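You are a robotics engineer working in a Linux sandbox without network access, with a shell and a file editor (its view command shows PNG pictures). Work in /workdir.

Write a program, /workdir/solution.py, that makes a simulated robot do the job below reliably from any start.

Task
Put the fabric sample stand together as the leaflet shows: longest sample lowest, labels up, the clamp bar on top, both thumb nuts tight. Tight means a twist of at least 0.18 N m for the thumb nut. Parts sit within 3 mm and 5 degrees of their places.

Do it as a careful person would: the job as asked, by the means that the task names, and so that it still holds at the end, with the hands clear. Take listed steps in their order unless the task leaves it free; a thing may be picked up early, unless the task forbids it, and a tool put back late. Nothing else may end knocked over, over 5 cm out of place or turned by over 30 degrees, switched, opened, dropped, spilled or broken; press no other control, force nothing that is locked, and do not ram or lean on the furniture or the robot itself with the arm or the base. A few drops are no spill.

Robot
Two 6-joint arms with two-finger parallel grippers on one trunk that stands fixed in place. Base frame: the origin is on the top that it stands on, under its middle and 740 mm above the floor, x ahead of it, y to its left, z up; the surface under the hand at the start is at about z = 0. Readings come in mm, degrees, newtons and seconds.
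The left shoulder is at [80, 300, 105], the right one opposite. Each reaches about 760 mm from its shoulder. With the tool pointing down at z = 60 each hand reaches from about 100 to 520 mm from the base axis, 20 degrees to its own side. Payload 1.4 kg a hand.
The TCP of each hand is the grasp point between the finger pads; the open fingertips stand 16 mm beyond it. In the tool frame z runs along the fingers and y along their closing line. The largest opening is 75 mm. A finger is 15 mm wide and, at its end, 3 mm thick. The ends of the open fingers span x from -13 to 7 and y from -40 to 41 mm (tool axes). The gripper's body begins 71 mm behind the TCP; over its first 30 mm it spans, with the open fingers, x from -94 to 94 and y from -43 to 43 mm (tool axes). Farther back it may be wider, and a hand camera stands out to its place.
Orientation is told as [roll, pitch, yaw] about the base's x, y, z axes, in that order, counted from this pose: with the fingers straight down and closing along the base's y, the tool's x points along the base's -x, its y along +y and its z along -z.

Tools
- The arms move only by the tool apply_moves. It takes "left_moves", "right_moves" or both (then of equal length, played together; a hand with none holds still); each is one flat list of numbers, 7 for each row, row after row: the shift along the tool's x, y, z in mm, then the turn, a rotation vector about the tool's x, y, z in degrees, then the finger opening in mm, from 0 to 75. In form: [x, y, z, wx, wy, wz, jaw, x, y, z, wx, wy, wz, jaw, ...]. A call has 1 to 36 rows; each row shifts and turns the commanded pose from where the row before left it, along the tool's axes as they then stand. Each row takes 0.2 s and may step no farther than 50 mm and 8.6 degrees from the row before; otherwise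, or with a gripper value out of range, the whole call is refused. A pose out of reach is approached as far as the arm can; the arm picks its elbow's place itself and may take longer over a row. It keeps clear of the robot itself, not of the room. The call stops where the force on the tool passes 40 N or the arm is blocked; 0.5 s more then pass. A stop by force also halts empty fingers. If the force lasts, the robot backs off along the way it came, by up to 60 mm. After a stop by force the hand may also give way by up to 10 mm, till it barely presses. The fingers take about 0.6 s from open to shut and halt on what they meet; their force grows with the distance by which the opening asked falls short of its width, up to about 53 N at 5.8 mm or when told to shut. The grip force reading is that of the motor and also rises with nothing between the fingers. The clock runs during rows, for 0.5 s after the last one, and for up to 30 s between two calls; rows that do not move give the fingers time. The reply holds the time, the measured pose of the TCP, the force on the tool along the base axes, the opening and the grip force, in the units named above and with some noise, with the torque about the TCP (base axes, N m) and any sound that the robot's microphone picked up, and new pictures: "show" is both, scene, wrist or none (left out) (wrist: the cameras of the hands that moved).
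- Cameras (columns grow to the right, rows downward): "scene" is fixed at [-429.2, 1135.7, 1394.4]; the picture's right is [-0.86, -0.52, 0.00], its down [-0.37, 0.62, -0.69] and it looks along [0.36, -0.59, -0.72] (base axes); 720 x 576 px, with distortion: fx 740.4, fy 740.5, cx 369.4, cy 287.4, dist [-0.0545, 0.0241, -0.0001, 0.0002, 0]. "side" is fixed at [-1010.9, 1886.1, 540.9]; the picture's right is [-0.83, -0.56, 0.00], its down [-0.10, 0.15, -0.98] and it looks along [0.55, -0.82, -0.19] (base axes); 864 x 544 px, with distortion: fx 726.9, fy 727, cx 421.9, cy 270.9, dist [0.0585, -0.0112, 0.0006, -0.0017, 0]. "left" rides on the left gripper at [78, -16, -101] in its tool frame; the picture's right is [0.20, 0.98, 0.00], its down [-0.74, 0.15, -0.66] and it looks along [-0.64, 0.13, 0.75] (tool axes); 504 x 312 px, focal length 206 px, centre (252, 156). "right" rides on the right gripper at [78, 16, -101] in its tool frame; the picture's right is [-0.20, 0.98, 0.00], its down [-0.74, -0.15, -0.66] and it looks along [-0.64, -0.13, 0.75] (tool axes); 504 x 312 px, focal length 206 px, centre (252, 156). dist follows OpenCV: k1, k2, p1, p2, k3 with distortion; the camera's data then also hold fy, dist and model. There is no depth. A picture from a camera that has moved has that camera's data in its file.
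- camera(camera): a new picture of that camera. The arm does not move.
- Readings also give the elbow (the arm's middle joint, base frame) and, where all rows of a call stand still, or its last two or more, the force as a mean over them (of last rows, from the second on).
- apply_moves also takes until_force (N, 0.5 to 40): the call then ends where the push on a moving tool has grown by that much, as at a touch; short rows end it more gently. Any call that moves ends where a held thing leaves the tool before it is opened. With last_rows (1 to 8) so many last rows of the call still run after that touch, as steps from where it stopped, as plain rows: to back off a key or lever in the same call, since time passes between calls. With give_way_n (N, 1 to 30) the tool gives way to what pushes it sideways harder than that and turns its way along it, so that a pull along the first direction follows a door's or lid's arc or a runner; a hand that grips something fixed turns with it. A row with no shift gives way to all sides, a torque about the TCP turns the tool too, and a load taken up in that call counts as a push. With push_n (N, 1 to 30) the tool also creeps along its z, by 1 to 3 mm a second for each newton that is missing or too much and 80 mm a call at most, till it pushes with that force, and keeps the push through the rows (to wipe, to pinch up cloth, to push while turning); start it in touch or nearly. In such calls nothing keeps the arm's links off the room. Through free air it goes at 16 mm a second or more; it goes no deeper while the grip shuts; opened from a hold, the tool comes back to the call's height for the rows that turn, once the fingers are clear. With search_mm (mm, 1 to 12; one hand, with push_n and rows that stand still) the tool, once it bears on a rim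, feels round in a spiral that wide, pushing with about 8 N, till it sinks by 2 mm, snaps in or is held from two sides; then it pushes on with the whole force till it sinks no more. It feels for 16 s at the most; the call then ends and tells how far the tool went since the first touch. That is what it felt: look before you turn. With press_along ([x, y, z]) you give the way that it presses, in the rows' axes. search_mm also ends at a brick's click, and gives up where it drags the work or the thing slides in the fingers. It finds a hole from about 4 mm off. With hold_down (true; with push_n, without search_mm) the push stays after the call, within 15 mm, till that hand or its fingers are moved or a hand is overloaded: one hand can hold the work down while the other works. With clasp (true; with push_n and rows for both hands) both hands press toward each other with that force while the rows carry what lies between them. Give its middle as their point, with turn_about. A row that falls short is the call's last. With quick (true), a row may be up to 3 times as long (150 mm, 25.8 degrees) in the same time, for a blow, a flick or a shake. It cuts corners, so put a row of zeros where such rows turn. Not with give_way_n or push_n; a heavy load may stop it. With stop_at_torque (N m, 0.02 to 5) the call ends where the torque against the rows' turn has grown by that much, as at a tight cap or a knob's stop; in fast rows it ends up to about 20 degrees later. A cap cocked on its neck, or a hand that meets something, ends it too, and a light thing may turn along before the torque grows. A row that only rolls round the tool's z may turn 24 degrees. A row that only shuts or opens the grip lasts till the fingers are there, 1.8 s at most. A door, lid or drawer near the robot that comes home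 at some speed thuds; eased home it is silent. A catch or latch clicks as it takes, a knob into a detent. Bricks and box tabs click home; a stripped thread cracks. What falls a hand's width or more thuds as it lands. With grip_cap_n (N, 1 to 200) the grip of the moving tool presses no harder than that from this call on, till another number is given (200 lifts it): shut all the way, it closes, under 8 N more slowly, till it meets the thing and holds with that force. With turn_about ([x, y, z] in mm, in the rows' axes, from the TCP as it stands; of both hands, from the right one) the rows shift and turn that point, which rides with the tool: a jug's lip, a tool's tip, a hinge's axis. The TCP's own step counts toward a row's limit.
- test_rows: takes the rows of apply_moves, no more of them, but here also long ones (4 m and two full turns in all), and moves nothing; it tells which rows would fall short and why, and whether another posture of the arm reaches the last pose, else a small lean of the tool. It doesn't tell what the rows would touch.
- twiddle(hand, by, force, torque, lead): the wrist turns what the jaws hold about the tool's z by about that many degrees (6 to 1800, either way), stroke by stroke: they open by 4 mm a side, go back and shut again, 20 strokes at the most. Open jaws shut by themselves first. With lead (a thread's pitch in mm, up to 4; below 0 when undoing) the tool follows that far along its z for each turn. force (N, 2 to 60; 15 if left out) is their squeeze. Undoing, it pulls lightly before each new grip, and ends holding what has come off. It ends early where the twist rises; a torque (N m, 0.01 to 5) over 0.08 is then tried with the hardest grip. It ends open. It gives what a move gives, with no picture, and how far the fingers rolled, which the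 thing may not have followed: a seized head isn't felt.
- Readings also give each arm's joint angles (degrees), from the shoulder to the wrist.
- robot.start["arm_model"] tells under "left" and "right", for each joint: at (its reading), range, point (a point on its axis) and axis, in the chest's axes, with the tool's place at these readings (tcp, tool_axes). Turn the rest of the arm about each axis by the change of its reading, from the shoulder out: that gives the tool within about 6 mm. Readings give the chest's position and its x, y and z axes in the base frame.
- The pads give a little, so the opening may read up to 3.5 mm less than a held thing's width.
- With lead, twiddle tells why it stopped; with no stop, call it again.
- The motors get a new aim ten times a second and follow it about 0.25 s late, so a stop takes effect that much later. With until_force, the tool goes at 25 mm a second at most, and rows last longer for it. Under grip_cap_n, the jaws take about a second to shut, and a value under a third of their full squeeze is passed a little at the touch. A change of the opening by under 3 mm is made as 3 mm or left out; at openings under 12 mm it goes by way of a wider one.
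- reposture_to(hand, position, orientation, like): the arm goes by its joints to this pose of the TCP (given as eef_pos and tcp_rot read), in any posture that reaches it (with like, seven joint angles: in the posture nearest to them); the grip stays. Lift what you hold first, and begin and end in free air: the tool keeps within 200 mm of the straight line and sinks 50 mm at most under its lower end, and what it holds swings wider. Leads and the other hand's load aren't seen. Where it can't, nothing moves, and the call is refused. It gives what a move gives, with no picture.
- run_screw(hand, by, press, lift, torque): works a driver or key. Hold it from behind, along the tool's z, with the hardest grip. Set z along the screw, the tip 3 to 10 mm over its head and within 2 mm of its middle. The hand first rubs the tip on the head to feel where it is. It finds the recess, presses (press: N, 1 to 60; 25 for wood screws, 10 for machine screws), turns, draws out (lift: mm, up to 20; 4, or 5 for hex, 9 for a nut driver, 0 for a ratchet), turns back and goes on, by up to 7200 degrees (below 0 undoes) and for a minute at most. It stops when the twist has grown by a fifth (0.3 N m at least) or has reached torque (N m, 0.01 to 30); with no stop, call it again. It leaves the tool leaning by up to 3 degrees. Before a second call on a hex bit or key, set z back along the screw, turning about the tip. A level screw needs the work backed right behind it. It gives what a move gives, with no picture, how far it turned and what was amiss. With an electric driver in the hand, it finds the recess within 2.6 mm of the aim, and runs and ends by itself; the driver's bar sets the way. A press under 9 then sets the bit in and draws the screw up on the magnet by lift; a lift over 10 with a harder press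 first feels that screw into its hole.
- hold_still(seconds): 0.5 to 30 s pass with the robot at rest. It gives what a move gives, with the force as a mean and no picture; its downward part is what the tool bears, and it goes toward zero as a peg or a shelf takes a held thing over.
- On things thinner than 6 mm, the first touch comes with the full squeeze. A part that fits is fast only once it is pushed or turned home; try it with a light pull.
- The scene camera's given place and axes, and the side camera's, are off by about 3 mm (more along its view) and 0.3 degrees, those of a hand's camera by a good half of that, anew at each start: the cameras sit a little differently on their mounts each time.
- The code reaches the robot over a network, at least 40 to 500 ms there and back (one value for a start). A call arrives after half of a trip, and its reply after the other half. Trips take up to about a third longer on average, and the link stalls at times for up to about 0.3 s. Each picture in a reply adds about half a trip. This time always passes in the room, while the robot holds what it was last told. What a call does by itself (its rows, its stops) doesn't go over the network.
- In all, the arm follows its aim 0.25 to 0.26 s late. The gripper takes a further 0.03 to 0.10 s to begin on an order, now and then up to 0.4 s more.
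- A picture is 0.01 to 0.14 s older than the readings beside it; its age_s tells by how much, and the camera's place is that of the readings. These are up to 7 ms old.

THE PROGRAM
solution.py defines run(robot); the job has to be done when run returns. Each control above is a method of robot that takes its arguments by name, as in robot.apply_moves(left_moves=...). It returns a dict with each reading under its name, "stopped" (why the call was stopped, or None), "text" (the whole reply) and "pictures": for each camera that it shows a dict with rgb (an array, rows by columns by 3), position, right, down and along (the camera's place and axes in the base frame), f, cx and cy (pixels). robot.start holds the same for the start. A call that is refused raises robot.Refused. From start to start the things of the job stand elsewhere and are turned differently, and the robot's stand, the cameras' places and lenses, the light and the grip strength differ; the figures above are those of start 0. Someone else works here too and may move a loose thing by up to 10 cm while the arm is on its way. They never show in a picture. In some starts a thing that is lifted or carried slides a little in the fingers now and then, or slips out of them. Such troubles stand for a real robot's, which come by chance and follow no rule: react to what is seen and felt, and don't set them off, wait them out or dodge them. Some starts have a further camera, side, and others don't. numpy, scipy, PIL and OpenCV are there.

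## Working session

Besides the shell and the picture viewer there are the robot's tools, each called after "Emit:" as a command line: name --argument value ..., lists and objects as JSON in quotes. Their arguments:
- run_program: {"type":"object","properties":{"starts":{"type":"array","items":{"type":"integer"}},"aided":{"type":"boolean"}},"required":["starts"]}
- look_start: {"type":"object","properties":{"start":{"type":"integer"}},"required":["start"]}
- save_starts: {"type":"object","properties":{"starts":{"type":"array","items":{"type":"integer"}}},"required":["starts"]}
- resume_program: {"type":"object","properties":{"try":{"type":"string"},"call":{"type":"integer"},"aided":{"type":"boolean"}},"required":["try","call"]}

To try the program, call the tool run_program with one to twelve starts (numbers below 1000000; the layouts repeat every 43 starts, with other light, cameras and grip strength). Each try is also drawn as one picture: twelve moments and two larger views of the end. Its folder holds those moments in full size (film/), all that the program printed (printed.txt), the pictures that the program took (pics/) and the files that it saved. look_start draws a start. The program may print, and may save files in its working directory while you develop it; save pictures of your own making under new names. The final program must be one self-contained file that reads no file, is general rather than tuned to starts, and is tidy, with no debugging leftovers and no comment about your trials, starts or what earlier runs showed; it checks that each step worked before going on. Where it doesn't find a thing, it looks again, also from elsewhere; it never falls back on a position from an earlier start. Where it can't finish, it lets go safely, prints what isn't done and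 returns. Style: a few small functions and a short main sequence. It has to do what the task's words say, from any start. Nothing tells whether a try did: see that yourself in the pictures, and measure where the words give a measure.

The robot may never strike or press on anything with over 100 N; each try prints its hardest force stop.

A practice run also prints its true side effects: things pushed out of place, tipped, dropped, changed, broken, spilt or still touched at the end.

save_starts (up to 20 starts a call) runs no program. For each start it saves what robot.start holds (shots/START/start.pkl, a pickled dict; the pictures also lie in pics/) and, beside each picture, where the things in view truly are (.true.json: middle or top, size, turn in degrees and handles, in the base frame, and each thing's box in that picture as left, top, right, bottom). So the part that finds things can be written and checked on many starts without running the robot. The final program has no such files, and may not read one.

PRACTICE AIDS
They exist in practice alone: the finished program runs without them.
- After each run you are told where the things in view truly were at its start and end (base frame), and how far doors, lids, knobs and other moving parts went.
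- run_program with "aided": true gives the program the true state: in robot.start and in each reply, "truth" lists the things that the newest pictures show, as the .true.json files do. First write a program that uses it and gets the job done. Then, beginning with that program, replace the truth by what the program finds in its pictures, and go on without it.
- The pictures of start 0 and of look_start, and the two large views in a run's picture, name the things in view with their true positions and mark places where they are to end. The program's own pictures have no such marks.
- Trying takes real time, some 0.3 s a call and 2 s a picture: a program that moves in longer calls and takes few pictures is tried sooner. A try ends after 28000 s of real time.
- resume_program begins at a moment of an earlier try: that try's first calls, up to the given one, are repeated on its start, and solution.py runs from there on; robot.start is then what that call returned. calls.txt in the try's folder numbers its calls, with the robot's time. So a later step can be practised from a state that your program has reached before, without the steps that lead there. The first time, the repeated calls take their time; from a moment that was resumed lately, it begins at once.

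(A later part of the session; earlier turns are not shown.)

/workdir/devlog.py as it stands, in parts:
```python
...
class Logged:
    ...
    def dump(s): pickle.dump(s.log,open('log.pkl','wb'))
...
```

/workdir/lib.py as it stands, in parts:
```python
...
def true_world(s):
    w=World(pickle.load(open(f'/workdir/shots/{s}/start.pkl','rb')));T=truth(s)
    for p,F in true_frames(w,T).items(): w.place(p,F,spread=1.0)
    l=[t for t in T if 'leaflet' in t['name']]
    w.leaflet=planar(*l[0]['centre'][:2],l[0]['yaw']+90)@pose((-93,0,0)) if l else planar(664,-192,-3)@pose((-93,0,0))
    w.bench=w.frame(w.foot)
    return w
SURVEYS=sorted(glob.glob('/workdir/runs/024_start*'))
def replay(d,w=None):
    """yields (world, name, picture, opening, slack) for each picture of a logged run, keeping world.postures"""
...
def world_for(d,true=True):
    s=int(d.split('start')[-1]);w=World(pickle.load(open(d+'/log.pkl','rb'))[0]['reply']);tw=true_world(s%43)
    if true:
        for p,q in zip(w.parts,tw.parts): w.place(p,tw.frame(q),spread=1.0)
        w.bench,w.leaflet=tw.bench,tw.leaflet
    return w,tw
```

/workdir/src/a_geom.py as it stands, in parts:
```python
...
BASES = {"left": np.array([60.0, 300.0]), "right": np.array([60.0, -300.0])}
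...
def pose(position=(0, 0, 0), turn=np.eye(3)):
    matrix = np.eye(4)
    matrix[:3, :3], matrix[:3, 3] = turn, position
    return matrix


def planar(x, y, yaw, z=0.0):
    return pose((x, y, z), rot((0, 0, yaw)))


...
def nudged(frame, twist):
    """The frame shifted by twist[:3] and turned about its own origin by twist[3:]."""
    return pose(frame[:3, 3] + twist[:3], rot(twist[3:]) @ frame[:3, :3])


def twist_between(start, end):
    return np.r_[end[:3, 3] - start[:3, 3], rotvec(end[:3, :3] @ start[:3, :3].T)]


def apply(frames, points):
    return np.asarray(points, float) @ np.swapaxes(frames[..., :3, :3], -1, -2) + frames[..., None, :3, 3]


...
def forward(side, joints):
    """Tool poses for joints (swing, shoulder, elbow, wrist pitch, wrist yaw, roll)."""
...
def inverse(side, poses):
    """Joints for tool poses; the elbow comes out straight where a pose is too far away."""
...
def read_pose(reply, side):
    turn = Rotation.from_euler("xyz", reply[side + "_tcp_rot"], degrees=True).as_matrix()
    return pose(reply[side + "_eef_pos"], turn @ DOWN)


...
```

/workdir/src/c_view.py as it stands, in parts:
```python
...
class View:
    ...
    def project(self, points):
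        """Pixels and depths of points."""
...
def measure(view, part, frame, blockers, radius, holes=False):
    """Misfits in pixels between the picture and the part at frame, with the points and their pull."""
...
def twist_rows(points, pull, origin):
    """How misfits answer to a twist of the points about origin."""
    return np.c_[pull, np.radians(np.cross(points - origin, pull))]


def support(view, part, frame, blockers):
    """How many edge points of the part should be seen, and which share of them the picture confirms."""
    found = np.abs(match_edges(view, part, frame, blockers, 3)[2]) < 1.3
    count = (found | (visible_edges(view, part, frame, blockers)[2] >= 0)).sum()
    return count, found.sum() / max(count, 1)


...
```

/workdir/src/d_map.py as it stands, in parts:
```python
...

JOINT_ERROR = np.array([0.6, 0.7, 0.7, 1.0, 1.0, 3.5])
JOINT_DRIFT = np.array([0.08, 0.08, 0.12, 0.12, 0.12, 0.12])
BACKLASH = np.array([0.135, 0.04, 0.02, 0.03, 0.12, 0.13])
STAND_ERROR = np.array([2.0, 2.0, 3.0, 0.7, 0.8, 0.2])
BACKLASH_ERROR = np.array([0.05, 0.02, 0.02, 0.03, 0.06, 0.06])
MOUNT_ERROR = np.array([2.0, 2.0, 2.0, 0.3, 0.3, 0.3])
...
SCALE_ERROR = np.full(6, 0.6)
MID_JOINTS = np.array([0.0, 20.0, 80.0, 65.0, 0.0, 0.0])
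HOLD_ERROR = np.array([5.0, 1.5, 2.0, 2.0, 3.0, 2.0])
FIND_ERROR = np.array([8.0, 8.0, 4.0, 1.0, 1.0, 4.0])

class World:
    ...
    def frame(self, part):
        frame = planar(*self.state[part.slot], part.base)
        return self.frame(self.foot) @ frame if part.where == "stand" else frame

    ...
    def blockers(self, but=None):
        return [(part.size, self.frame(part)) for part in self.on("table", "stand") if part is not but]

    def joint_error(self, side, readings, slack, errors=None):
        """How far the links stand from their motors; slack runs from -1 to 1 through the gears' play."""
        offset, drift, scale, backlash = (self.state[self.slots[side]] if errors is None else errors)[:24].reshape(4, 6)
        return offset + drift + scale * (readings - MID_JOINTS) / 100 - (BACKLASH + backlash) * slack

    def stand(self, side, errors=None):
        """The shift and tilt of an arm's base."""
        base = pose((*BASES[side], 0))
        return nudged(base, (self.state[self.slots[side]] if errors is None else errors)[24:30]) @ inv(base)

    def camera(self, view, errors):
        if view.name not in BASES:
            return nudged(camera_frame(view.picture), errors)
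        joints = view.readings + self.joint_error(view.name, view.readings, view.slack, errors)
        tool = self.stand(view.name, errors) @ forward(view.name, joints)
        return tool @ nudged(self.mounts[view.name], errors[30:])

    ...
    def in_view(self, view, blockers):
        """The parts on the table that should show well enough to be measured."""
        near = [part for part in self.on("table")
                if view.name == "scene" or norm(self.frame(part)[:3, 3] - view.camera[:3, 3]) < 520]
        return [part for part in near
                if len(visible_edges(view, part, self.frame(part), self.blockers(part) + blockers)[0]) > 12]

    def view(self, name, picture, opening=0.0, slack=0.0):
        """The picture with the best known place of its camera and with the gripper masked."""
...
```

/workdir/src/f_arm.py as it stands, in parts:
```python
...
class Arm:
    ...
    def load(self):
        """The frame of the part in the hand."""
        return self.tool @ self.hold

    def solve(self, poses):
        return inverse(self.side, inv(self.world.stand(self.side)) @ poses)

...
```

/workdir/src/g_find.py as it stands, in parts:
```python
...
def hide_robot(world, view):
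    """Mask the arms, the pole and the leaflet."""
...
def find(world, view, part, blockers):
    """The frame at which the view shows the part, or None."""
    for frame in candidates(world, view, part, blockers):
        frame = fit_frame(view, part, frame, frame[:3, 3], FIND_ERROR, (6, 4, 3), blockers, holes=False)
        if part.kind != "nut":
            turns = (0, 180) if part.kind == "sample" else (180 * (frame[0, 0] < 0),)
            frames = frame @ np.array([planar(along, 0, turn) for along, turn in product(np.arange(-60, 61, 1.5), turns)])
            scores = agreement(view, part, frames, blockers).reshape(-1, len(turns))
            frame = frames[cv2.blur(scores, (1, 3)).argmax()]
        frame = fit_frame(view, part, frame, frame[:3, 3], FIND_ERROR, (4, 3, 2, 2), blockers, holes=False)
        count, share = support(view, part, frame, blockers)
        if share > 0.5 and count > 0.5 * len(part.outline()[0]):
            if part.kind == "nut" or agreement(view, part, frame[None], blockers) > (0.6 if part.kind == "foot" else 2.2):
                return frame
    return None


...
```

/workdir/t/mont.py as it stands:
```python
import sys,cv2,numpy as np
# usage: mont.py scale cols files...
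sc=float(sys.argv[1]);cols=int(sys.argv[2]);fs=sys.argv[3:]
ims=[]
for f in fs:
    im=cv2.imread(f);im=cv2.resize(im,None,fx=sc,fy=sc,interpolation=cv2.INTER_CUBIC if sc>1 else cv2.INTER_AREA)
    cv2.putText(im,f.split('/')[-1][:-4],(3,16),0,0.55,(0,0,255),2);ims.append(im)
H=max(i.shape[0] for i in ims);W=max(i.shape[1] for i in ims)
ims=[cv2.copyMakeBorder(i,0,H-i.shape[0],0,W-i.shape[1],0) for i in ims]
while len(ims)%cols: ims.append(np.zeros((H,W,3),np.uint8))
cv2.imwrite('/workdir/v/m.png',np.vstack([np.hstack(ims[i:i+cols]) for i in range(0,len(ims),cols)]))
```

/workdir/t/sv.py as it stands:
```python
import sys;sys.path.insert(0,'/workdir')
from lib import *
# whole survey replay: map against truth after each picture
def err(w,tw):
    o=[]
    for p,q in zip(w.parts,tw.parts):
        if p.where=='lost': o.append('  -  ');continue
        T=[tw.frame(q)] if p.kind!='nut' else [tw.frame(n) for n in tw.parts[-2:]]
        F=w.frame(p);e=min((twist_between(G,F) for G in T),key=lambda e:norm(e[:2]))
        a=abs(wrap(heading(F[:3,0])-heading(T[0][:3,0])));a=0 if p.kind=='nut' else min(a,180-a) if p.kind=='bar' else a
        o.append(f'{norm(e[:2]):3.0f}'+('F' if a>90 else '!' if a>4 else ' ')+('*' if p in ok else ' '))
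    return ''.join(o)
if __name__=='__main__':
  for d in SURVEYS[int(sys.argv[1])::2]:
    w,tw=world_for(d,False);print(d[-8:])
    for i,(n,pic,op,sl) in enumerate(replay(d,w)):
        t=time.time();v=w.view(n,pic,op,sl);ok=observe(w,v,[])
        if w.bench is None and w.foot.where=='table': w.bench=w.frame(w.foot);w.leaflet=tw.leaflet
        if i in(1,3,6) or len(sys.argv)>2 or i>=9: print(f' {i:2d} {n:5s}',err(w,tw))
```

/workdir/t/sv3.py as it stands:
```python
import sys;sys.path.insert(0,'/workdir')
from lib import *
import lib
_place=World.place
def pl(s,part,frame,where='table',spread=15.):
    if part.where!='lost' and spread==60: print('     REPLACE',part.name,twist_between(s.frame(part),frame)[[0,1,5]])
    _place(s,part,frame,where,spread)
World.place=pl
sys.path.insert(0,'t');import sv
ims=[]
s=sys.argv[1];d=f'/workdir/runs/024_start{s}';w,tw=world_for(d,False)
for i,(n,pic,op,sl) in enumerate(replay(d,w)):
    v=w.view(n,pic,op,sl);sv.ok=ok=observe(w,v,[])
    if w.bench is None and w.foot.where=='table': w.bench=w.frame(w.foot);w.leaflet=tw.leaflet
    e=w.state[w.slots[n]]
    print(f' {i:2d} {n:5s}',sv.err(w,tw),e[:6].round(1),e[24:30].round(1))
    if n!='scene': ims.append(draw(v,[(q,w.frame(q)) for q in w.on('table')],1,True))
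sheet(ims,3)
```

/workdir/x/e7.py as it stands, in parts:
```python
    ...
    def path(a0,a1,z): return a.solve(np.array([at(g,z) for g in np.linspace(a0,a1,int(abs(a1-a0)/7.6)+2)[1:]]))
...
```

View /workdir/v/m.png

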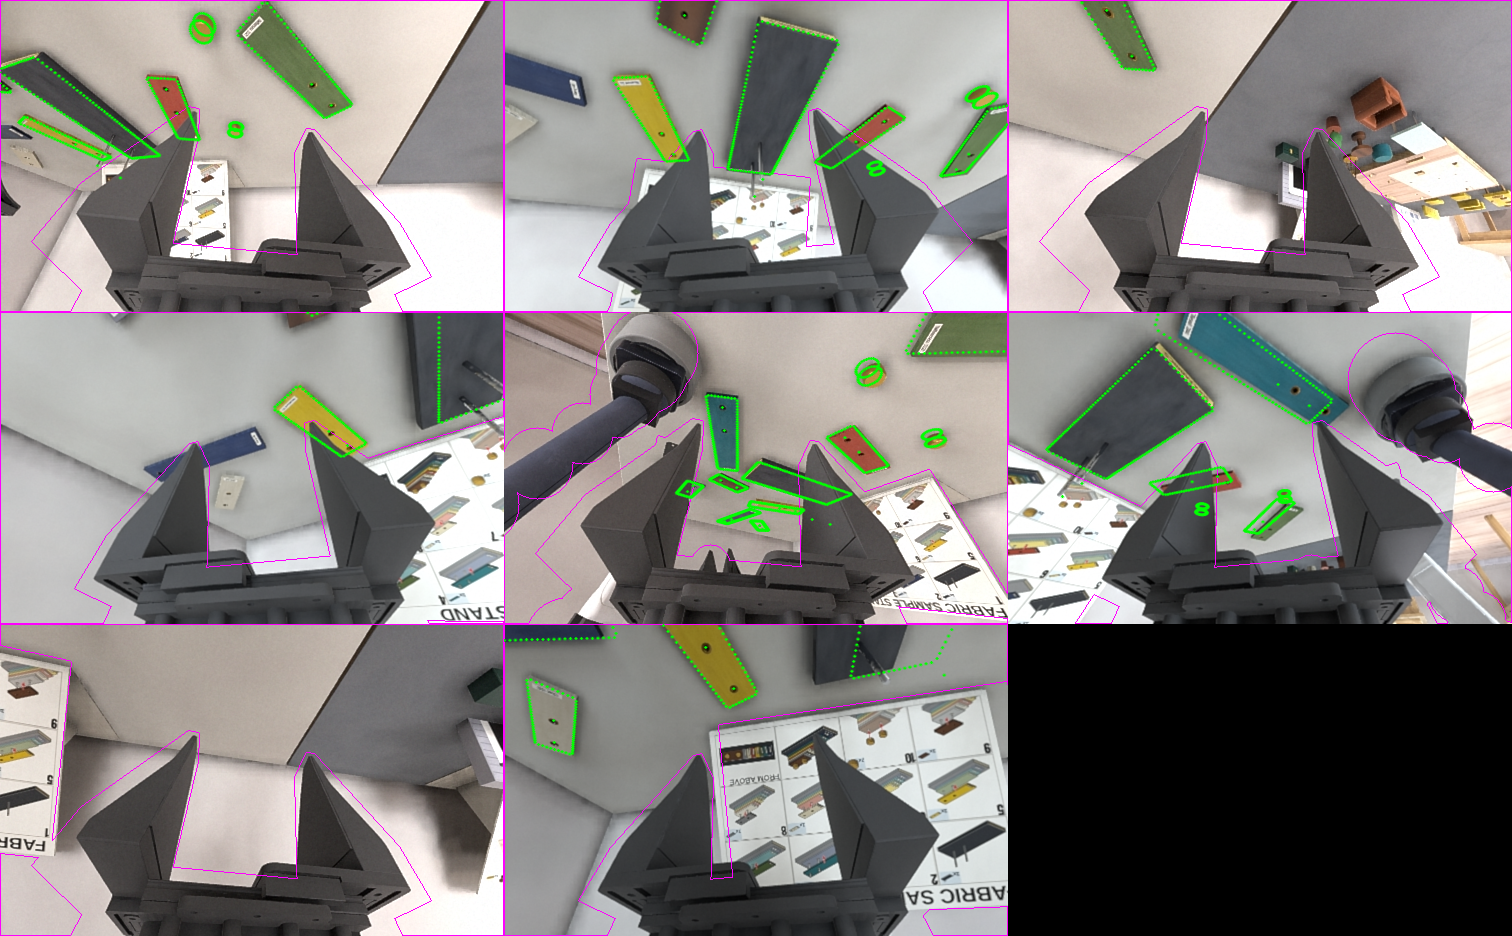

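```bash
cd /workdir && cat > t/cam.py <<'E'
import sys;sys.path.insert(0,'/workdir')
from lib import *
from scipy.optimize import least_squares
out=[]
for d in SURVEYS[int(sys.argv[1])::2]:
    w,tw=world_for(d)
    for i,(n,pic,op,sl) in enumerate(replay(d,w)):
        if n=='scene': continue
        v=w.view(n,pic,op,sl);hide_robot(w,v);C0=v.camera.copy()
        P=[];U=[]
        for p in w.in_view(v,[]):
            if p.kind=='nut': continue
            F=find(w,v,p,[])
            if F is None: continue
            if p.kind=='bar' and F[:3,0]@w.frame(p)[:3,0]<0: F=F@planar(0,0,180)
            c=np.array(list(product((-0.4,0.4),(-0.5,0.5),(1,))))*p.size
            P.append(apply(w.frame(p),c));U.append(v.project(apply(F,c))[0])
        if not P: continue
        P=np.concatenate(P);U=np.concatenate(U)
        def res(x):
            v.camera=nudged(C0,x);return np.r_[(v.project(P)[0]-U).ravel()/2,x/[15,15,15,4,4,4]]
        x=least_squares(res,np.zeros(6),loss='soft_l1').x;C=nudged(C0,x)
        for rad in (8,6,4,3,2,2,2):
            v.camera=C;H=np.diag(np.array([15,15,15,4,4,4.])**-2);g=-H@twist_between(C0,C)
            for p in w.in_view(v,[]):
                pts,pull,mis,wt=measure(v,p,w.frame(p),w.blockers(p),rad)
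                J=-twist_rows(pts,pull,C[:3,3]);H=H+(J.T*wt)@J;g=g+(J.T*wt)@mis
            C=nudged(C,np.linalg.solve(H,g))
        v.camera=C
        sup=[round(support(v,p,w.frame(p),w.blockers(p))[1],1) for p in w.in_view(v,[])]
        out.append(dict(s=int(d.split('start')[-1]),i=i,side=n,q=v.readings,slack=sl,C0=C0,C=C,H=H,sup=sup,mount=w.mounts[n]))
pickle.dump(out,open(f'/tmp/cam{sys.argv[1]}.pkl','wb'))
E
export OMP_NUM_THREADS=1 OPENBLAS_NUM_THREADS=1; time (python3 t/cam.py 0 & python3 t/cam.py 1; wait)
cat > t/cam2.py <<'E'
import sys;sys.path.insert(0,'/workdir')
from lib import *
np.set_printoptions(precision=1)
D=sum((pickle.load(open(f'/tmp/cam{k}.pkl','rb')) for k in (0,1)),[])
for e in sorted(D,key=lambda e:(e['s'],e['side'],e['i'])):
    if e['s'] not in (143,169,138,141,163) or len(e['sup'])<2: continue
    dq=inverse(e['side'],e['C']@inv(e['mount']))-e['q']
    print(e['s'],e['side'][0],e['i'],'q0',round(e['q'][0]),'sl',np.int32(np.round(e['slack'])),'tw',twist_between(e['C0'],e['C']),'dq',dq,'sup',round(np.mean(e['sup']),1),len(e['sup']))
E
python3 t/cam2.py | tr -s ' '
```

```text
138 l 4 q0 25 sl [ 1 -1 0 0 1 1] tw [11.2 1.9 8.8 0.5 -1. 1.3] dq [-0.4 2.3 -4. 0.7 0.3 1.3] sup 0.7 3
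138 l 7 q0 -70 sl [-1 -1 1 1 -1 -1] tw [-20.6 -7.2 -6.8 -5.1 0.4 0.9] dq [-5.3 -2.9 1.9 -4. 0. 6.8] sup 0.9 5
138 r 3 q0 25 sl [ 1 1 -1 1 1 1] tw [-3.5 -2.4 2.9 -1.2 -1.2 2.1] dq [ 1.5 -0.9 -0.4 0.6 -1.5 0.7] sup 0.9 6
138 r 5 q0 -25 sl [-1 -1 -1 -1 -1 -1] tw [-6.8 -0.6 3.6 -1.5 0.1 2. ] dq [ 0.9 -1.1 -0.4 1. -0.9 1.7] sup 0.8 4
138 r 8 q0 70 sl [ 1 -1 1 1 1 1] tw [-0.2 -1.7 2.7 -0.1 -1.7 2.3] dq [ 1.8 -0.2 -0.8 0.5 -1.6 0.5] sup 1.0 6
141 l 2 q0 -25 sl [-1 1 -1 1 -1 -1] tw [-4.4 -1.6 -0.5 1.1 -1.9 -0.8] dq [-2.1 -1.3 0.5 -0.4 2.3 1. ] sup 1.0 9
141 l 4 q0 25 sl [ 1 -1 -1 1 1 1] tw [-3.5 -1.8 1.8 1.6 -0.5 -0.3] dq [-1. -1.1 -0.1 0.2 1.2 0. ] sup 1.0 6
141 l 6 q0 -70 sl [-1 -1 1 1 -1 -1] tw [-4. -1.8 -2.3 0. -2.2 -1.1] dq [-2.9 -0.3 0.3 -0.8 2.6 1.5] sup 0.9 6
141 l 8 q0 0 sl [-1 1 -1 1 -1 -1] tw [-0.7 -0.9 3.3 1.3 -0.4 -0.8] dq [-0.6 -0.1 -0.9 0.5 1.3 -0.4] sup 1.0 3
141 r 3 q0 25 sl [ 1 1 -1 1 -1 -1] tw [-1.3 -0.9 -4.9 0.9 -1.3 1.1] dq [ 0.2 -1.4 1.6 -1.8 0.6 0.8] sup 0.9 5
141 r 7 q0 70 sl [ 1 -1 1 1 1 -1] tw [-0.6 2.2 -6.8 1.3 -0.4 1.2] dq [ 0.9 -0.6 1.5 -2.3 -0. 0.3] sup 1.0 4
141 r 9 q0 0 sl [-1 1 -1 1 1 1] tw [ 0. -6.2 3. 0. -0.9 1.6] dq [-0.4 -0.2 -0.7 -0. 0.6 1.9] sup 1.0 2
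143 l 2 q0 -25 sl [-1 1 -1 1 -1 1] tw [-7.8 -4.3 -1.8 -2.8 -4.7 -2.1] dq [-2.9 -3.9 1.2 -2.9 -0. 0.8] sup 1.0 4
143 r 3 q0 25 sl [ 1 1 -1 1 -1 1] tw [10. -6.7 4.2 -3.1 3.8 -0.1] dq [-2.4 3.9 -2.1 2.8 -0.7 2.3] sup 0.9 6
143 r 8 q0 70 sl [ 1 -1 1 1 1 -1] tw [ 16. -10.4 13.2 -6.4 0.8 -0.2] dq [-5.2 3.1 -2.7 5.8 -1.1 5.2] sup 0.9 4
143 r 10 q0 0 sl [-1 1 -1 1 1 -1] tw [ 7.4 0.5 4.1 -0.7 4.9 -0.4] dq [ 0.3 5.6 -7.4 6.6 -1. -0.2] sup 0.9 4
163 l 2 q0 -25 sl [-1 1 -1 1 1 -1] tw [-0.8 6.3 8.6 3.2 1.4 -2.7] dq [-0.8 1.3 -2.1 3.4 1.7 -2.1] sup 1.0 3
163 l 7 q0 -70 sl [-1 -1 1 1 -1 -1] tw [13.3 9.8 1. 3.4 -0.3 -3.4] dq [ 2.3 0.9 0.3 1.9 0.5 -5.7] sup 1.0 3
163 r 3 q0 25 sl [ 1 1 -1 1 -1 1] tw [ 3.9 -3.1 3.8 -2.3 2.9 -1.2] dq [-1.6 2.4 -1.3 2.4 -0.7 0.3] sup 0.9 7
163 r 5 q0 -25 sl [-1 -1 -1 -1 -1 1] tw [ 6.2 6.5 5.5 1.5 3.7 -1.3] dq [ 1.9 2.9 -1.9 3.1 -0.7 -3.1] sup 1.0 4
163 r 8 q0 71 sl [ 1 -1 1 1 1 -1] tw [ 7.9 -8.7 3.1 -4.5 -0.1 -1.3] dq [-3.3 1.1 0.1 3. -1.5 2.3] sup 1.0 7
163 r 9 q0 0 sl [-1 1 -1 1 1 -1] tw [ 6.5 4.5 3.2 -0.4 4. -1.5] dq [ 0.5 4.6 -5.9 5.3 -1. -1.6] sup 0.9 4
169 l 2 q0 -25 sl [-1 1 -1 1 -1 -1] tw [ 1.1 -0.8 1. 3.4 0.5 0.2] dq [-1.1 1.3 -0.6 1.2 3.3 0.9] sup 1.0 4
169 l 7 q0 -70 sl [-1 -1 1 1 -1 1] tw [ 2. -1. 1.8 3.9 -2.3 0.6] dq [-0.7 1.9 -0.8 1.8 3.8 0.6] sup 0.9 6
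169 r 3 q0 25 sl [ 1 1 -1 1 -1 -1] tw [-3.8 0.5 3.3 0.1 0.1 -1.4] dq [-0.3 -0.6 -0.4 1. -0.1 -1.1] sup 1.0 6
169 r 5 q0 -25 sl [-1 -1 -1 1 -1 -1] tw [-3.5 6.4 4.3 0.6 -0.5 -2. ] dq [-0. -1.1 -0.3 1.3 0.4 -1.9] sup 0.9 2
169 r 8 q0 70 sl [ 1 -1 1 1 1 1] tw [-3.3 -0.7 1.2 -0.9 -0.3 -1. ] dq [ 0.5 0.1 -0.1 0.8 -1. -1.6] sup 1.0 6
169 r 10 q0 0 sl [ 1 1 -1 1 1 1] tw [-0.6 2.6 6.8 0.5 0.6 -1.3] dq [-0.2 0.7 -2.5 2.3 -0.1 -1.5] sup 0.9 3
real	0m49.760s
user	1m27.161s
sys	0m9.469s
```

```bash
cd /workdir && cat > t/cam3.py <<'E'
import sys;sys.path.insert(0,'/workdir')
from lib import *
np.set_printoptions(precision=1)
for d in SURVEYS:
    s=int(d.split('start')[-1]);L=pickle.load(open(d+'/log.pkl','rb'));tw=true_world(s%43)
    T=[t for e in L for t in e['reply'].get('truth',[]) if t['name']=='sample stand foot'][:1]
    r=L[0]['reply']
    print(s,T and (T[0]['centre'],T[0]['yaw']),tw.frame(tw.foot)[:2,3],r['chest position'] if 'chest position' in r else [k for k in r if 'chest' in k],r['left_eef_pos'],r['left_tcp_rot'],r['left_joint angles'])
print(r['arm_model']['left'])
E
python3 t/cam3.py | cut -c1-1500
```

```text
134 ([365.0, 120.0, 49.0], -90.0) [365. 120.] [-0.0, 0.1, 105.1] [398.0, 293.6, 108.4] [-0.7, 0.2, 0.2] [0.6, 24.8, 0.0, 78.1, 77.3, 89.3, 0.8]
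138 ([365.0, 20.0, 49.0], -90.0) [365.  20.] [-0.0, -0.1, 105.1] [394.2, 294.0, 121.5] [-0.8, 0.7, 0.4] [0.5, 24.5, 0.0, 75.6, 80.6, 89.2, 0.9]
141 ([365.0, 120.0, 49.0], -90.0) [365. 120.] [0.1, -0.0, 105.1] [397.5, 294.3, 117.3] [-0.7, 0.2, 0.4] [0.5, 24.7, 0.0, 76.2, 79.3, 89.3, 0.9]
143 ([365.0, -180.0, 49.0], -90.0) [ 365. -180.] [0.0, 0.0, 105.2] [397.0, 294.0, 111.8] [-0.6, 0.1, 0.1] [0.6, 24.4, 0.0, 77.8, 77.9, 89.4, 0.7]
147 ([385.0, -152.0, 49.0], -45.0) [ 385. -152.] [0.1, -0.0, 105.0] [304.7, 294.5, 131.5] [-0.6, 0.3, 0.2] [0.7, 3.9, 0.0, 99.2, 77.2, 89.4, 0.8]
148 ([365.0, 20.0, 49.0], -90.0) [365.  20.] [-0.1, -0.1, 104.9] [397.5, 293.7, 116.0] [-0.7, 0.2, 0.2] [0.6, 24.8, 0.0, 76.4, 79.1, 89.3, 0.8]
151 ([365.0, -180.0, 49.0], -90.0) [ 365. -180.] [-0.1, 0.1, 104.9] [397.2, 294.6, 116.5] [-0.6, 0.2, 0.1] [0.6, 24.6, 0.0, 76.5, 79.1, 89.4, 0.7]
157 ([365.0, -180.0, 49.0], -90.0) [ 365. -180.] [-0.0, 0.1, 105.2] [397.6, 293.8, 126.1] [-0.8, 0.2, 0.2] [0.5, 24.9, 0.0, 73.9, 81.4, 89.2, 0.7]
158 ([315.0, 170.0, 49.0], -90.0) [315. 170.] [0.0, 0.0, 105.1] [396.8, 294.1, 117.2] [-0.8, 0.3, 0.2] [0.5, 24.7, 0.0, 76.3, 79.4, 89.2, 0.7]
163 ([385.0, -152.0, 49.0], -45.0) [ 385. -152.] [0.1, -0.1, 104.8] [306.3, 294.6, 120.8] [-0.7, -0.1, 0.1] [0.7, 3.9, 0.0, 101.5, 74.5, 89.3, 0.7]
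166 ([365.0, 20.0, 49.0], -90.0) [365.  20.] [0.0, -0.1, 104.9] [397.4, 293.9, 116.9] [-0.5, 0.3, 0.1] [0.7, 24.8, 0.0, 76.2, 79.3, 89.4, 0.8]
169 ([385.0, -81.0, 49.0], -45.0) [385. -81.] [0.1, 0.1, 105.0] [306.4, 294.6, 121.6] [-0.7, 0.0, 0.2] [0.6, 3.9, 0.0, 101.3, 74.7, 89.3, 0.8]
{'at': [0.65, 3.93, 0.0, 101.28, 74.73, 89.32, 0.84], 'range': [[-148.0, 173.0], [-88.0, 118.0], [0.0, 0.0], [2.0, 175.0], [-88.0, 88.0], [2.0, 178.0], [-118.0, 118.0]], 'point': [[60.0, 300.0, -40.9], [80.0, 299.7, 0.0], [80.0, 299.7, 0.0], [98.1, 299.5, 263.4], [350.2, 296.7, 257.0], [389.8, 296.3, 183.0], [350.3, 296.3, 147.7]], 'axis': [[0.0, 0.0, -1.0], [0.0113, 0.9999, 0.0], [0.0, 0.0, 0.0], [0.0113, 0.9999, 0.0], [0.0113, 0.9999, 0.0], [0.9999, -0.0113, 0.0009], [-0.0008, 0.0119, 0.9999]], 'slides': [False, False, False, False, False, False, False], 'tcp': [306.4, 294.6, 16.7], 'tool_axes': [[-1.0, -0.0033, -0.0008], [-0.0033, 0.9999, -0.0119], [0.0008, -0.0119, -0.9999]]}
```

```bash
cd /workdir && cat > t/cam4.py <<'E'
import sys;sys.path.insert(0,'/workdir')
from lib import *
from scipy.optimize import least_squares
np.set_printoptions(precision=1)
D=sum((pickle.load(open(f'/tmp/cam{k}.pkl','rb')) for k in (0,1)),[])
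w=true_world(0)
for key in sorted({(e['s'],e['side']) for e in D}):
    E=[e for e in D if (e['s'],e['side'])==key and len(e['sup'])>=2 and np.mean(e['sup'])>.8]
    if len(E)<3: continue
    side=key[1];w.mounts[side]=E[0]['mount']
    sp=np.r_[[2,3,3,4,4,4],[1e-3]*6,[.3]*6,[.03]*6,[20,20,20,.5,.5,.3],MOUNT_ERROR]
    class V: name=side
    def res(x):
        r=[x]
        for e in E:
            V.readings,V.slack=e['q'],e['slack']
            S=inv(e['H'])+np.diag([.7,.7,.7,.15,.15,.15])**2
            r.append(np.linalg.cholesky(inv(S)).T@twist_between(e['C'],w.camera(V,x*sp)))
        return np.concatenate(r)
    o=least_squares(res,np.zeros(36));x=o.x*sp
    st=pickle.load(open(f'/workdir/runs/024_start{key[0]}/log.pkl','rb'))[0]['reply'];q=inverse(side,read_pose(st,side))
    T=w.stand(side,x)@forward(side,q+w.joint_error(side,q,0,x))
    print(key[0],side[0],len(E),'chi',round(2*o.cost),'dq',x[:6],'stand',x[24:30],'home err',twist_between(forward(side,q),T))
E
python3 t/cam4.py | tr -s ' '
```

```text
141 l 4 chi 15 dq [-0.4 0.2 -1. 0.3 1.1 -0.6] stand [-1.1 -1.4 -3.8 0.2 -0.7 -0. ] home err [-0.1 -0.2 3. 1.3 -1.2 -1. ]
141 r 3 chi 5 dq [-0.7 -0.6 0.7 -1.4 0.9 1.7] stand [-2.8 1.9 -2.5 -0.1 -0.4 -0. ] home err [-0.9 -1.1 -0.7 0.9 -1.6 1. ]
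143 r 3 chi 33 dq [ 0.9 0.9 0.7 4.2 -1.3 -1. ] stand [23.8 -3.1 2.4 0.2 -0.6 0. ] home err [10.9 12.8 0.2 4.1 4. 0. ]
151 r 3 chi 3 dq [ 0.1 -0.3 0.5 2.3 1. -2.4] stand [11. -2.8 0.4 0.2 -0.3 0. ] home err [-1.4 2.2 4.3 1.1 2.3 -2.3]
157 r 4 chi 12 dq [-0.1 -0.2 -1. 1.7 0.3 3.1] stand [ 2.8 1.3 -3.9 -0.1 -0.4 -0. ] home err [-1.6 -0.8 4.7 0.2 0. 3. ]
163 r 4 chi 16 dq [ 0.5 1. 0. 3.8 -0.9 -1.6] stand [18. -0.6 -1.1 0.1 -0.9 0. ] home err [ 6.9 12.3 -0.4 3.3 2.7 -1. ]
166 l 4 chi 21 dq [ 0.2 0.2 -1.7 0.2 -0.2 2.5] stand [-4.4 -0.3 -9.1 0.2 -0.4 0. ] home err [ 0.8 -2.2 -1.6 -0. -1.7 2.6]
166 r 3 chi 7 dq [ 0.4 -0.2 1.5 0.9 -3. -3.2] stand [11.6 2.3 -0.1 0.2 -0.7 0. ] home err [ 0.6 -1.8 0.8 -2.9 1.4 -2.7]
169 r 4 chi 18 dq [-0. 0.2 0.2 0.7 0.2 -1.4] stand [ 3.5 0. 2. -0.1 -1. -0. ] home err [-2.3 1.5 6.1 0.1 0.2 -1.4]
```

```bash
cd /workdir
python3 - <<'E'
s=open('src/d_map.py').read()
s=s.replace('JOINT_ERROR = np.array([0.6, 0.7, 0.7, 1.0, 1.0, 3.5])','JOINT_ERROR = np.array([0.6, 0.7, 1.0, 2.5, 2.0, 3.0])')
s=s.replace('STAND_ERROR = np.array([2.0, 2.0, 3.0, 0.7, 0.8, 0.2])','STAND_ERROR = np.array([3.0, 3.0, 4.0, 0.4, 0.7, 0.2])')
s=s.replace('MID_JOINTS = np.array([0.0, 20.0, 80.0, 65.0, 0.0, 0.0])','REST_JOINTS = np.array([0.0, 25.0, 73.5, 81.5, 0.0, 0.0])').replace('MID_JOINTS','REST_JOINTS')
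s=s.replace('''        """The shift and tilt of an arm's base."""
        base = pose((*BASES[side], 0))
        return nudged(base, (self.state[self.slots[side]] if errors is None else errors)[24:30]) @ inv(base)
''','''        """The shift and tilt of an arm's base; the readings are zeroed so that they hold at rest."""
        errors, base = self.state[self.slots[side]] if errors is None else errors, pose((*BASES[side], 0))
        read, true = forward(side, [REST_JOINTS, REST_JOINTS + errors[:6]])[:, :3, 3]
        return pose(read - true) @ nudged(base, errors[24:30]) @ inv(base)
''')
s=s.replace('FIND_ERROR = np.array([8.0, 8.0, 4.0, 1.0, 1.0, 4.0])','FIND_ERROR = np.array([8.0, 8.0, 12.0, 3.0, 3.0, 4.0])')
open('src/d_map.py','w').write(s)
s=open('src/g_find.py').read().replace('else 2.2)','else 1.6)');open('src/g_find.py','w').write(s)
E
export OMP_NUM_THREADS=1 OPENBLAS_NUM_THREADS=1; time (python3 t/sv.py 0 >/tmp/a0 2>&1 & python3 t/sv.py 1 >/tmp/a1 2>&1; wait); paste /tmp/a0 /tmp/a1 | expand -t 68
```

```text
start134                                                            start138
  1 scene   2 *  5 *  3 *  -    4 *  3 *  6 *  5 *  6 *  3 *  -       1 scene   7 *  6 *  -    7 *  7 *  7 *  9 *  4 *  6 *  8 *  6 *
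  3 right   1 *  1 *  1    1    1 *  0    2 *  2 *  2    1    -       3 right   3 *  4 *  3 *  2    4 *  2    6 *  4    2    4    1 *
  6 left    2 *  1 *  2 *  2    1 *  2    1    1    1 *  2    1       6 scene   2 *  2 *  2 *  1 *  3 *  1 *  5 *  3 *  1 *  3 *  1 *
  9 right   2    1    2    2    1 *  2    1 *  2    1    2    1       9 left    1    2    1    1    1    1    2    2    1    0 *  1  
start141                                                             10 right   1    1    1    0    1    1    2 *  2    1    0    1  
  1 scene   -    3    0 *  -    -    -    -    4 *  2    0    1 *   start143
  3 right   0 *  2 *  1    -    -    -    3 *  3 *  2 *  0    1       1 scene   -    -    -    5 *  4 *  6 *  -    4 *  5 *  5 *  5 *
  6 left    1 *  2 *  1 *  2    -    1    3    3    1    0 *  2       3 right   5 *  -    -    7    3 *  6 *  -    2    3 *  6    5 *
  9 right   1    2    2    2    -    2    2 *  2    1    1    2       6 scene   2    1 *  -    5 *  1    3 *  2 *  2 *  1 *  3 *  3 *
start147                                                              9 left    2    1    3    5    1    3    1    1    1    3    3  
  1 scene   8 *  -    8 *  7 *  -    7 *  -    -    -    9 *  -      10 right   1 *  1 *  2    4    1 *  3    1 *  1    0    3    3  
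  3 right   3 *  -    3 *  3 *  3 *  3 *  -    -    3 *  3    4 *   start148
  6 scene   3 *  -    4 *  4 *  3 *  4 *  -    4 *  3 *  4 *  5       1 scene   9 * 10 *  -    8 * 11 *  9 *  -    9 * 10 *  8 *  9 *
  9 right   3 *  1 *  3    3    3 *  3    -    3    2    3    4       3 right   3 *  3 *  3    3    4 *  3    -    2    3    2    3  
start151                                                              6 scene   3 *  2 *  2 *  2 *  3 *  2 *  4 *  1 *  2 *  2    2 *
  1 scene   4 *  5 *  4 *  3 *  5 *  4 *  9 *  -    5 *  4 *  3 *     9 left    3 *  2    2 *  2 *  3    3 *  4    1    2    2    2 *
  3 right   2 *  2 *  2 *  2 *  1 *  2 *  4    -    1 *  1 *  3      10 right   2    2    2    2    2 *  2    3 *  1    2    2    2  
  6 scene   2 *  2 *  3 *  2 *  2 *  3 *  4 *  3 *  2 *  1 *  2 *   start157
  9 left    1    2    2    1    2    2 *  5    2    2    1    2       1 scene   2 *  -    3 *  4 *  2 *  3 *  -    -    2 *  3 *  -  
 10 right   1 *  1 *  2    1    1 *  2    5    2    2    0 *  1       3 right   4 *  -    3 *  3    5 *  3    -    -    5    4 *  3 *
start158                                                              6 scene   3 *  6 *  2 *  1 *  4 *  2    4 *  6    4 *  2 *  2 *
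  1 scene   -    4    4 *  -    -    4 *  6 *  5 *  -    4 *  -       9 left    3    6    3    2 *  4    3    4    6    4    3    2  
  3 right   2 *  1 *  1    -    4 *  2    2 *  1 *  -    1    -      10 right   3 *  6    3 *  2    4 *  3    4 *  6    5    3 *  2  
  6 left    2 *  0 *  1    2    4 *  2    1    0    -    1    2     start163
start166                                                              1 scene   7 *  8 *  5 *  6 *  8 *  6 *  9 *  7 *  9 *  6 *  5 *
  1 scene   4 *  3 *  3 *  -    4 *  3 *  5 *  2 *  3 *  3 *  3 *     3 right   2 *  4 *  2 *  1    3 *  2 *  3    4 *  3    2 *  1  
  3 right   4 *  2 *  3 *  4    3 *  4    4 *  1 *  3 *  3    4       6 scene   1 *  2 *  1 *  1 *  1 *  1 *  0 *  2 *  1    1 *  1 *
  6 scene   4 *  3 *  3 *  3 *  3 *  3 *  4 *  2 *  3 *  3 *  4       9 right   2 *  1 *  2    2    1 *  1    2    1    1 *  2    2  
  9 left    4    3    3    3 *  4    3 *  4    2    3    3 *  4     start169
 10 right   4    3 *  3    2    3 *  3    4 *  3    3    3    4       1 scene   -    -    -    7 *  -    -    -    -    6 *  8 *  9 *
                                                                      3 right   6 *  -    4 * 16    -    3 *  -    -    4 * 16   19  
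                                                                      6 scene   7    9    3   15 *  -    2    -    5    5   16 * 18 *
                                                                      9 left    4    8    2    3    5    2    -    6    3    2    4  
                                                                     10 right   5    5 *  2    3    6 *  2    -    5 *  3    2    4  
real	1m15.733s
user	2m15.652s
sys	0m10.827s
```

```bash
cd /workdir && sed -i "s/    if n!='scene': ims.append(draw(v,\[(q,w.frame(q)) for q in w.on('table')\],1,True))/    if str(i) in sys.argv[2:]: ims.append(draw(v,[(q,w.frame(q)) for q in w.on('table')],1,True))/" t/sv3.py && python3 t/sv3.py 169 1 2 3 5 6 7 | cut -c1-100; cp v/m.png v/a.png; python3 t/sv3.py 141 3 5 7 >/dev/null; python3 t/mont.py 0.75 1 v/a.png v/m.png
```

```text
  0 scene   -    -    -    8 *  -    -    -    -    8 *  9 * 10 * [-0.   0.  -1.  -0.1  0.1  0. ] []
  1 scene   -    -    -    7 *  -    -    -    -    6 *  8 *  9 * [-0.   0.1 -1.2 -0.2  0.1  0. ] []
  2 left    -    -    -   11    -    6 *  -    -   11   11   14 * [-0.   0.3  0.3  1.3  1.9 -2.8] [ 
     REPLACE clamp bar [  7.98 -16.54  -1.  ]
  3 right   6 *  -    4 * 16    -    3 *  -    -    4 * 16   19   [ 0.2  0.2 -0.   0.7 -0.2 -1.7] [-
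  4 left    6    -    4   16    -    3    -    -    4   16   19   [-0.1  0.3  0.3  1.8  2.3 -1.1] [ 
  5 right   6    9 *  3   15    -    2    -    5 *  4   16   18   [ 0.2  0.1  0.1  1.2  0.4 -2.4] [-
  6 scene   7    9    3   15 *  -    2    -    5    5   16 * 18 * [ 0.1  2.  -1.7 -0.1  0.1  0.3] []
     REPLACE green sample [ 14.61 -12.71  -2.92]
     REPLACE second thumb nut [ 23.31 -21.62  -0.01]
  7 left    6 *  8    2 *  3 *  -    1 *  -    5    5   15 *  4 * [-0.3 -0.1  0.3  2.3  2.  -0.7] [ 
     REPLACE first thumb nut [ 10.25 -13.25  -0.12]
  8 right   4 *  8    2 *  3 *  5 *  2 *  -    6    3 *  2 *  4   [-0.3  0.5  0.2  0.5  0.6 -1.3] [-
  9 left    4    8    2    3    5    2    -    6    3    2    4   [-0.3 -0.   0.3  2.2  2.2 -0.4] [ 
 10 right   5    5 *  2    3    6 *  2    -    5 *  3    2    4   [-0.2  1.   0.   0.2  0.5 -1.3] [-
```

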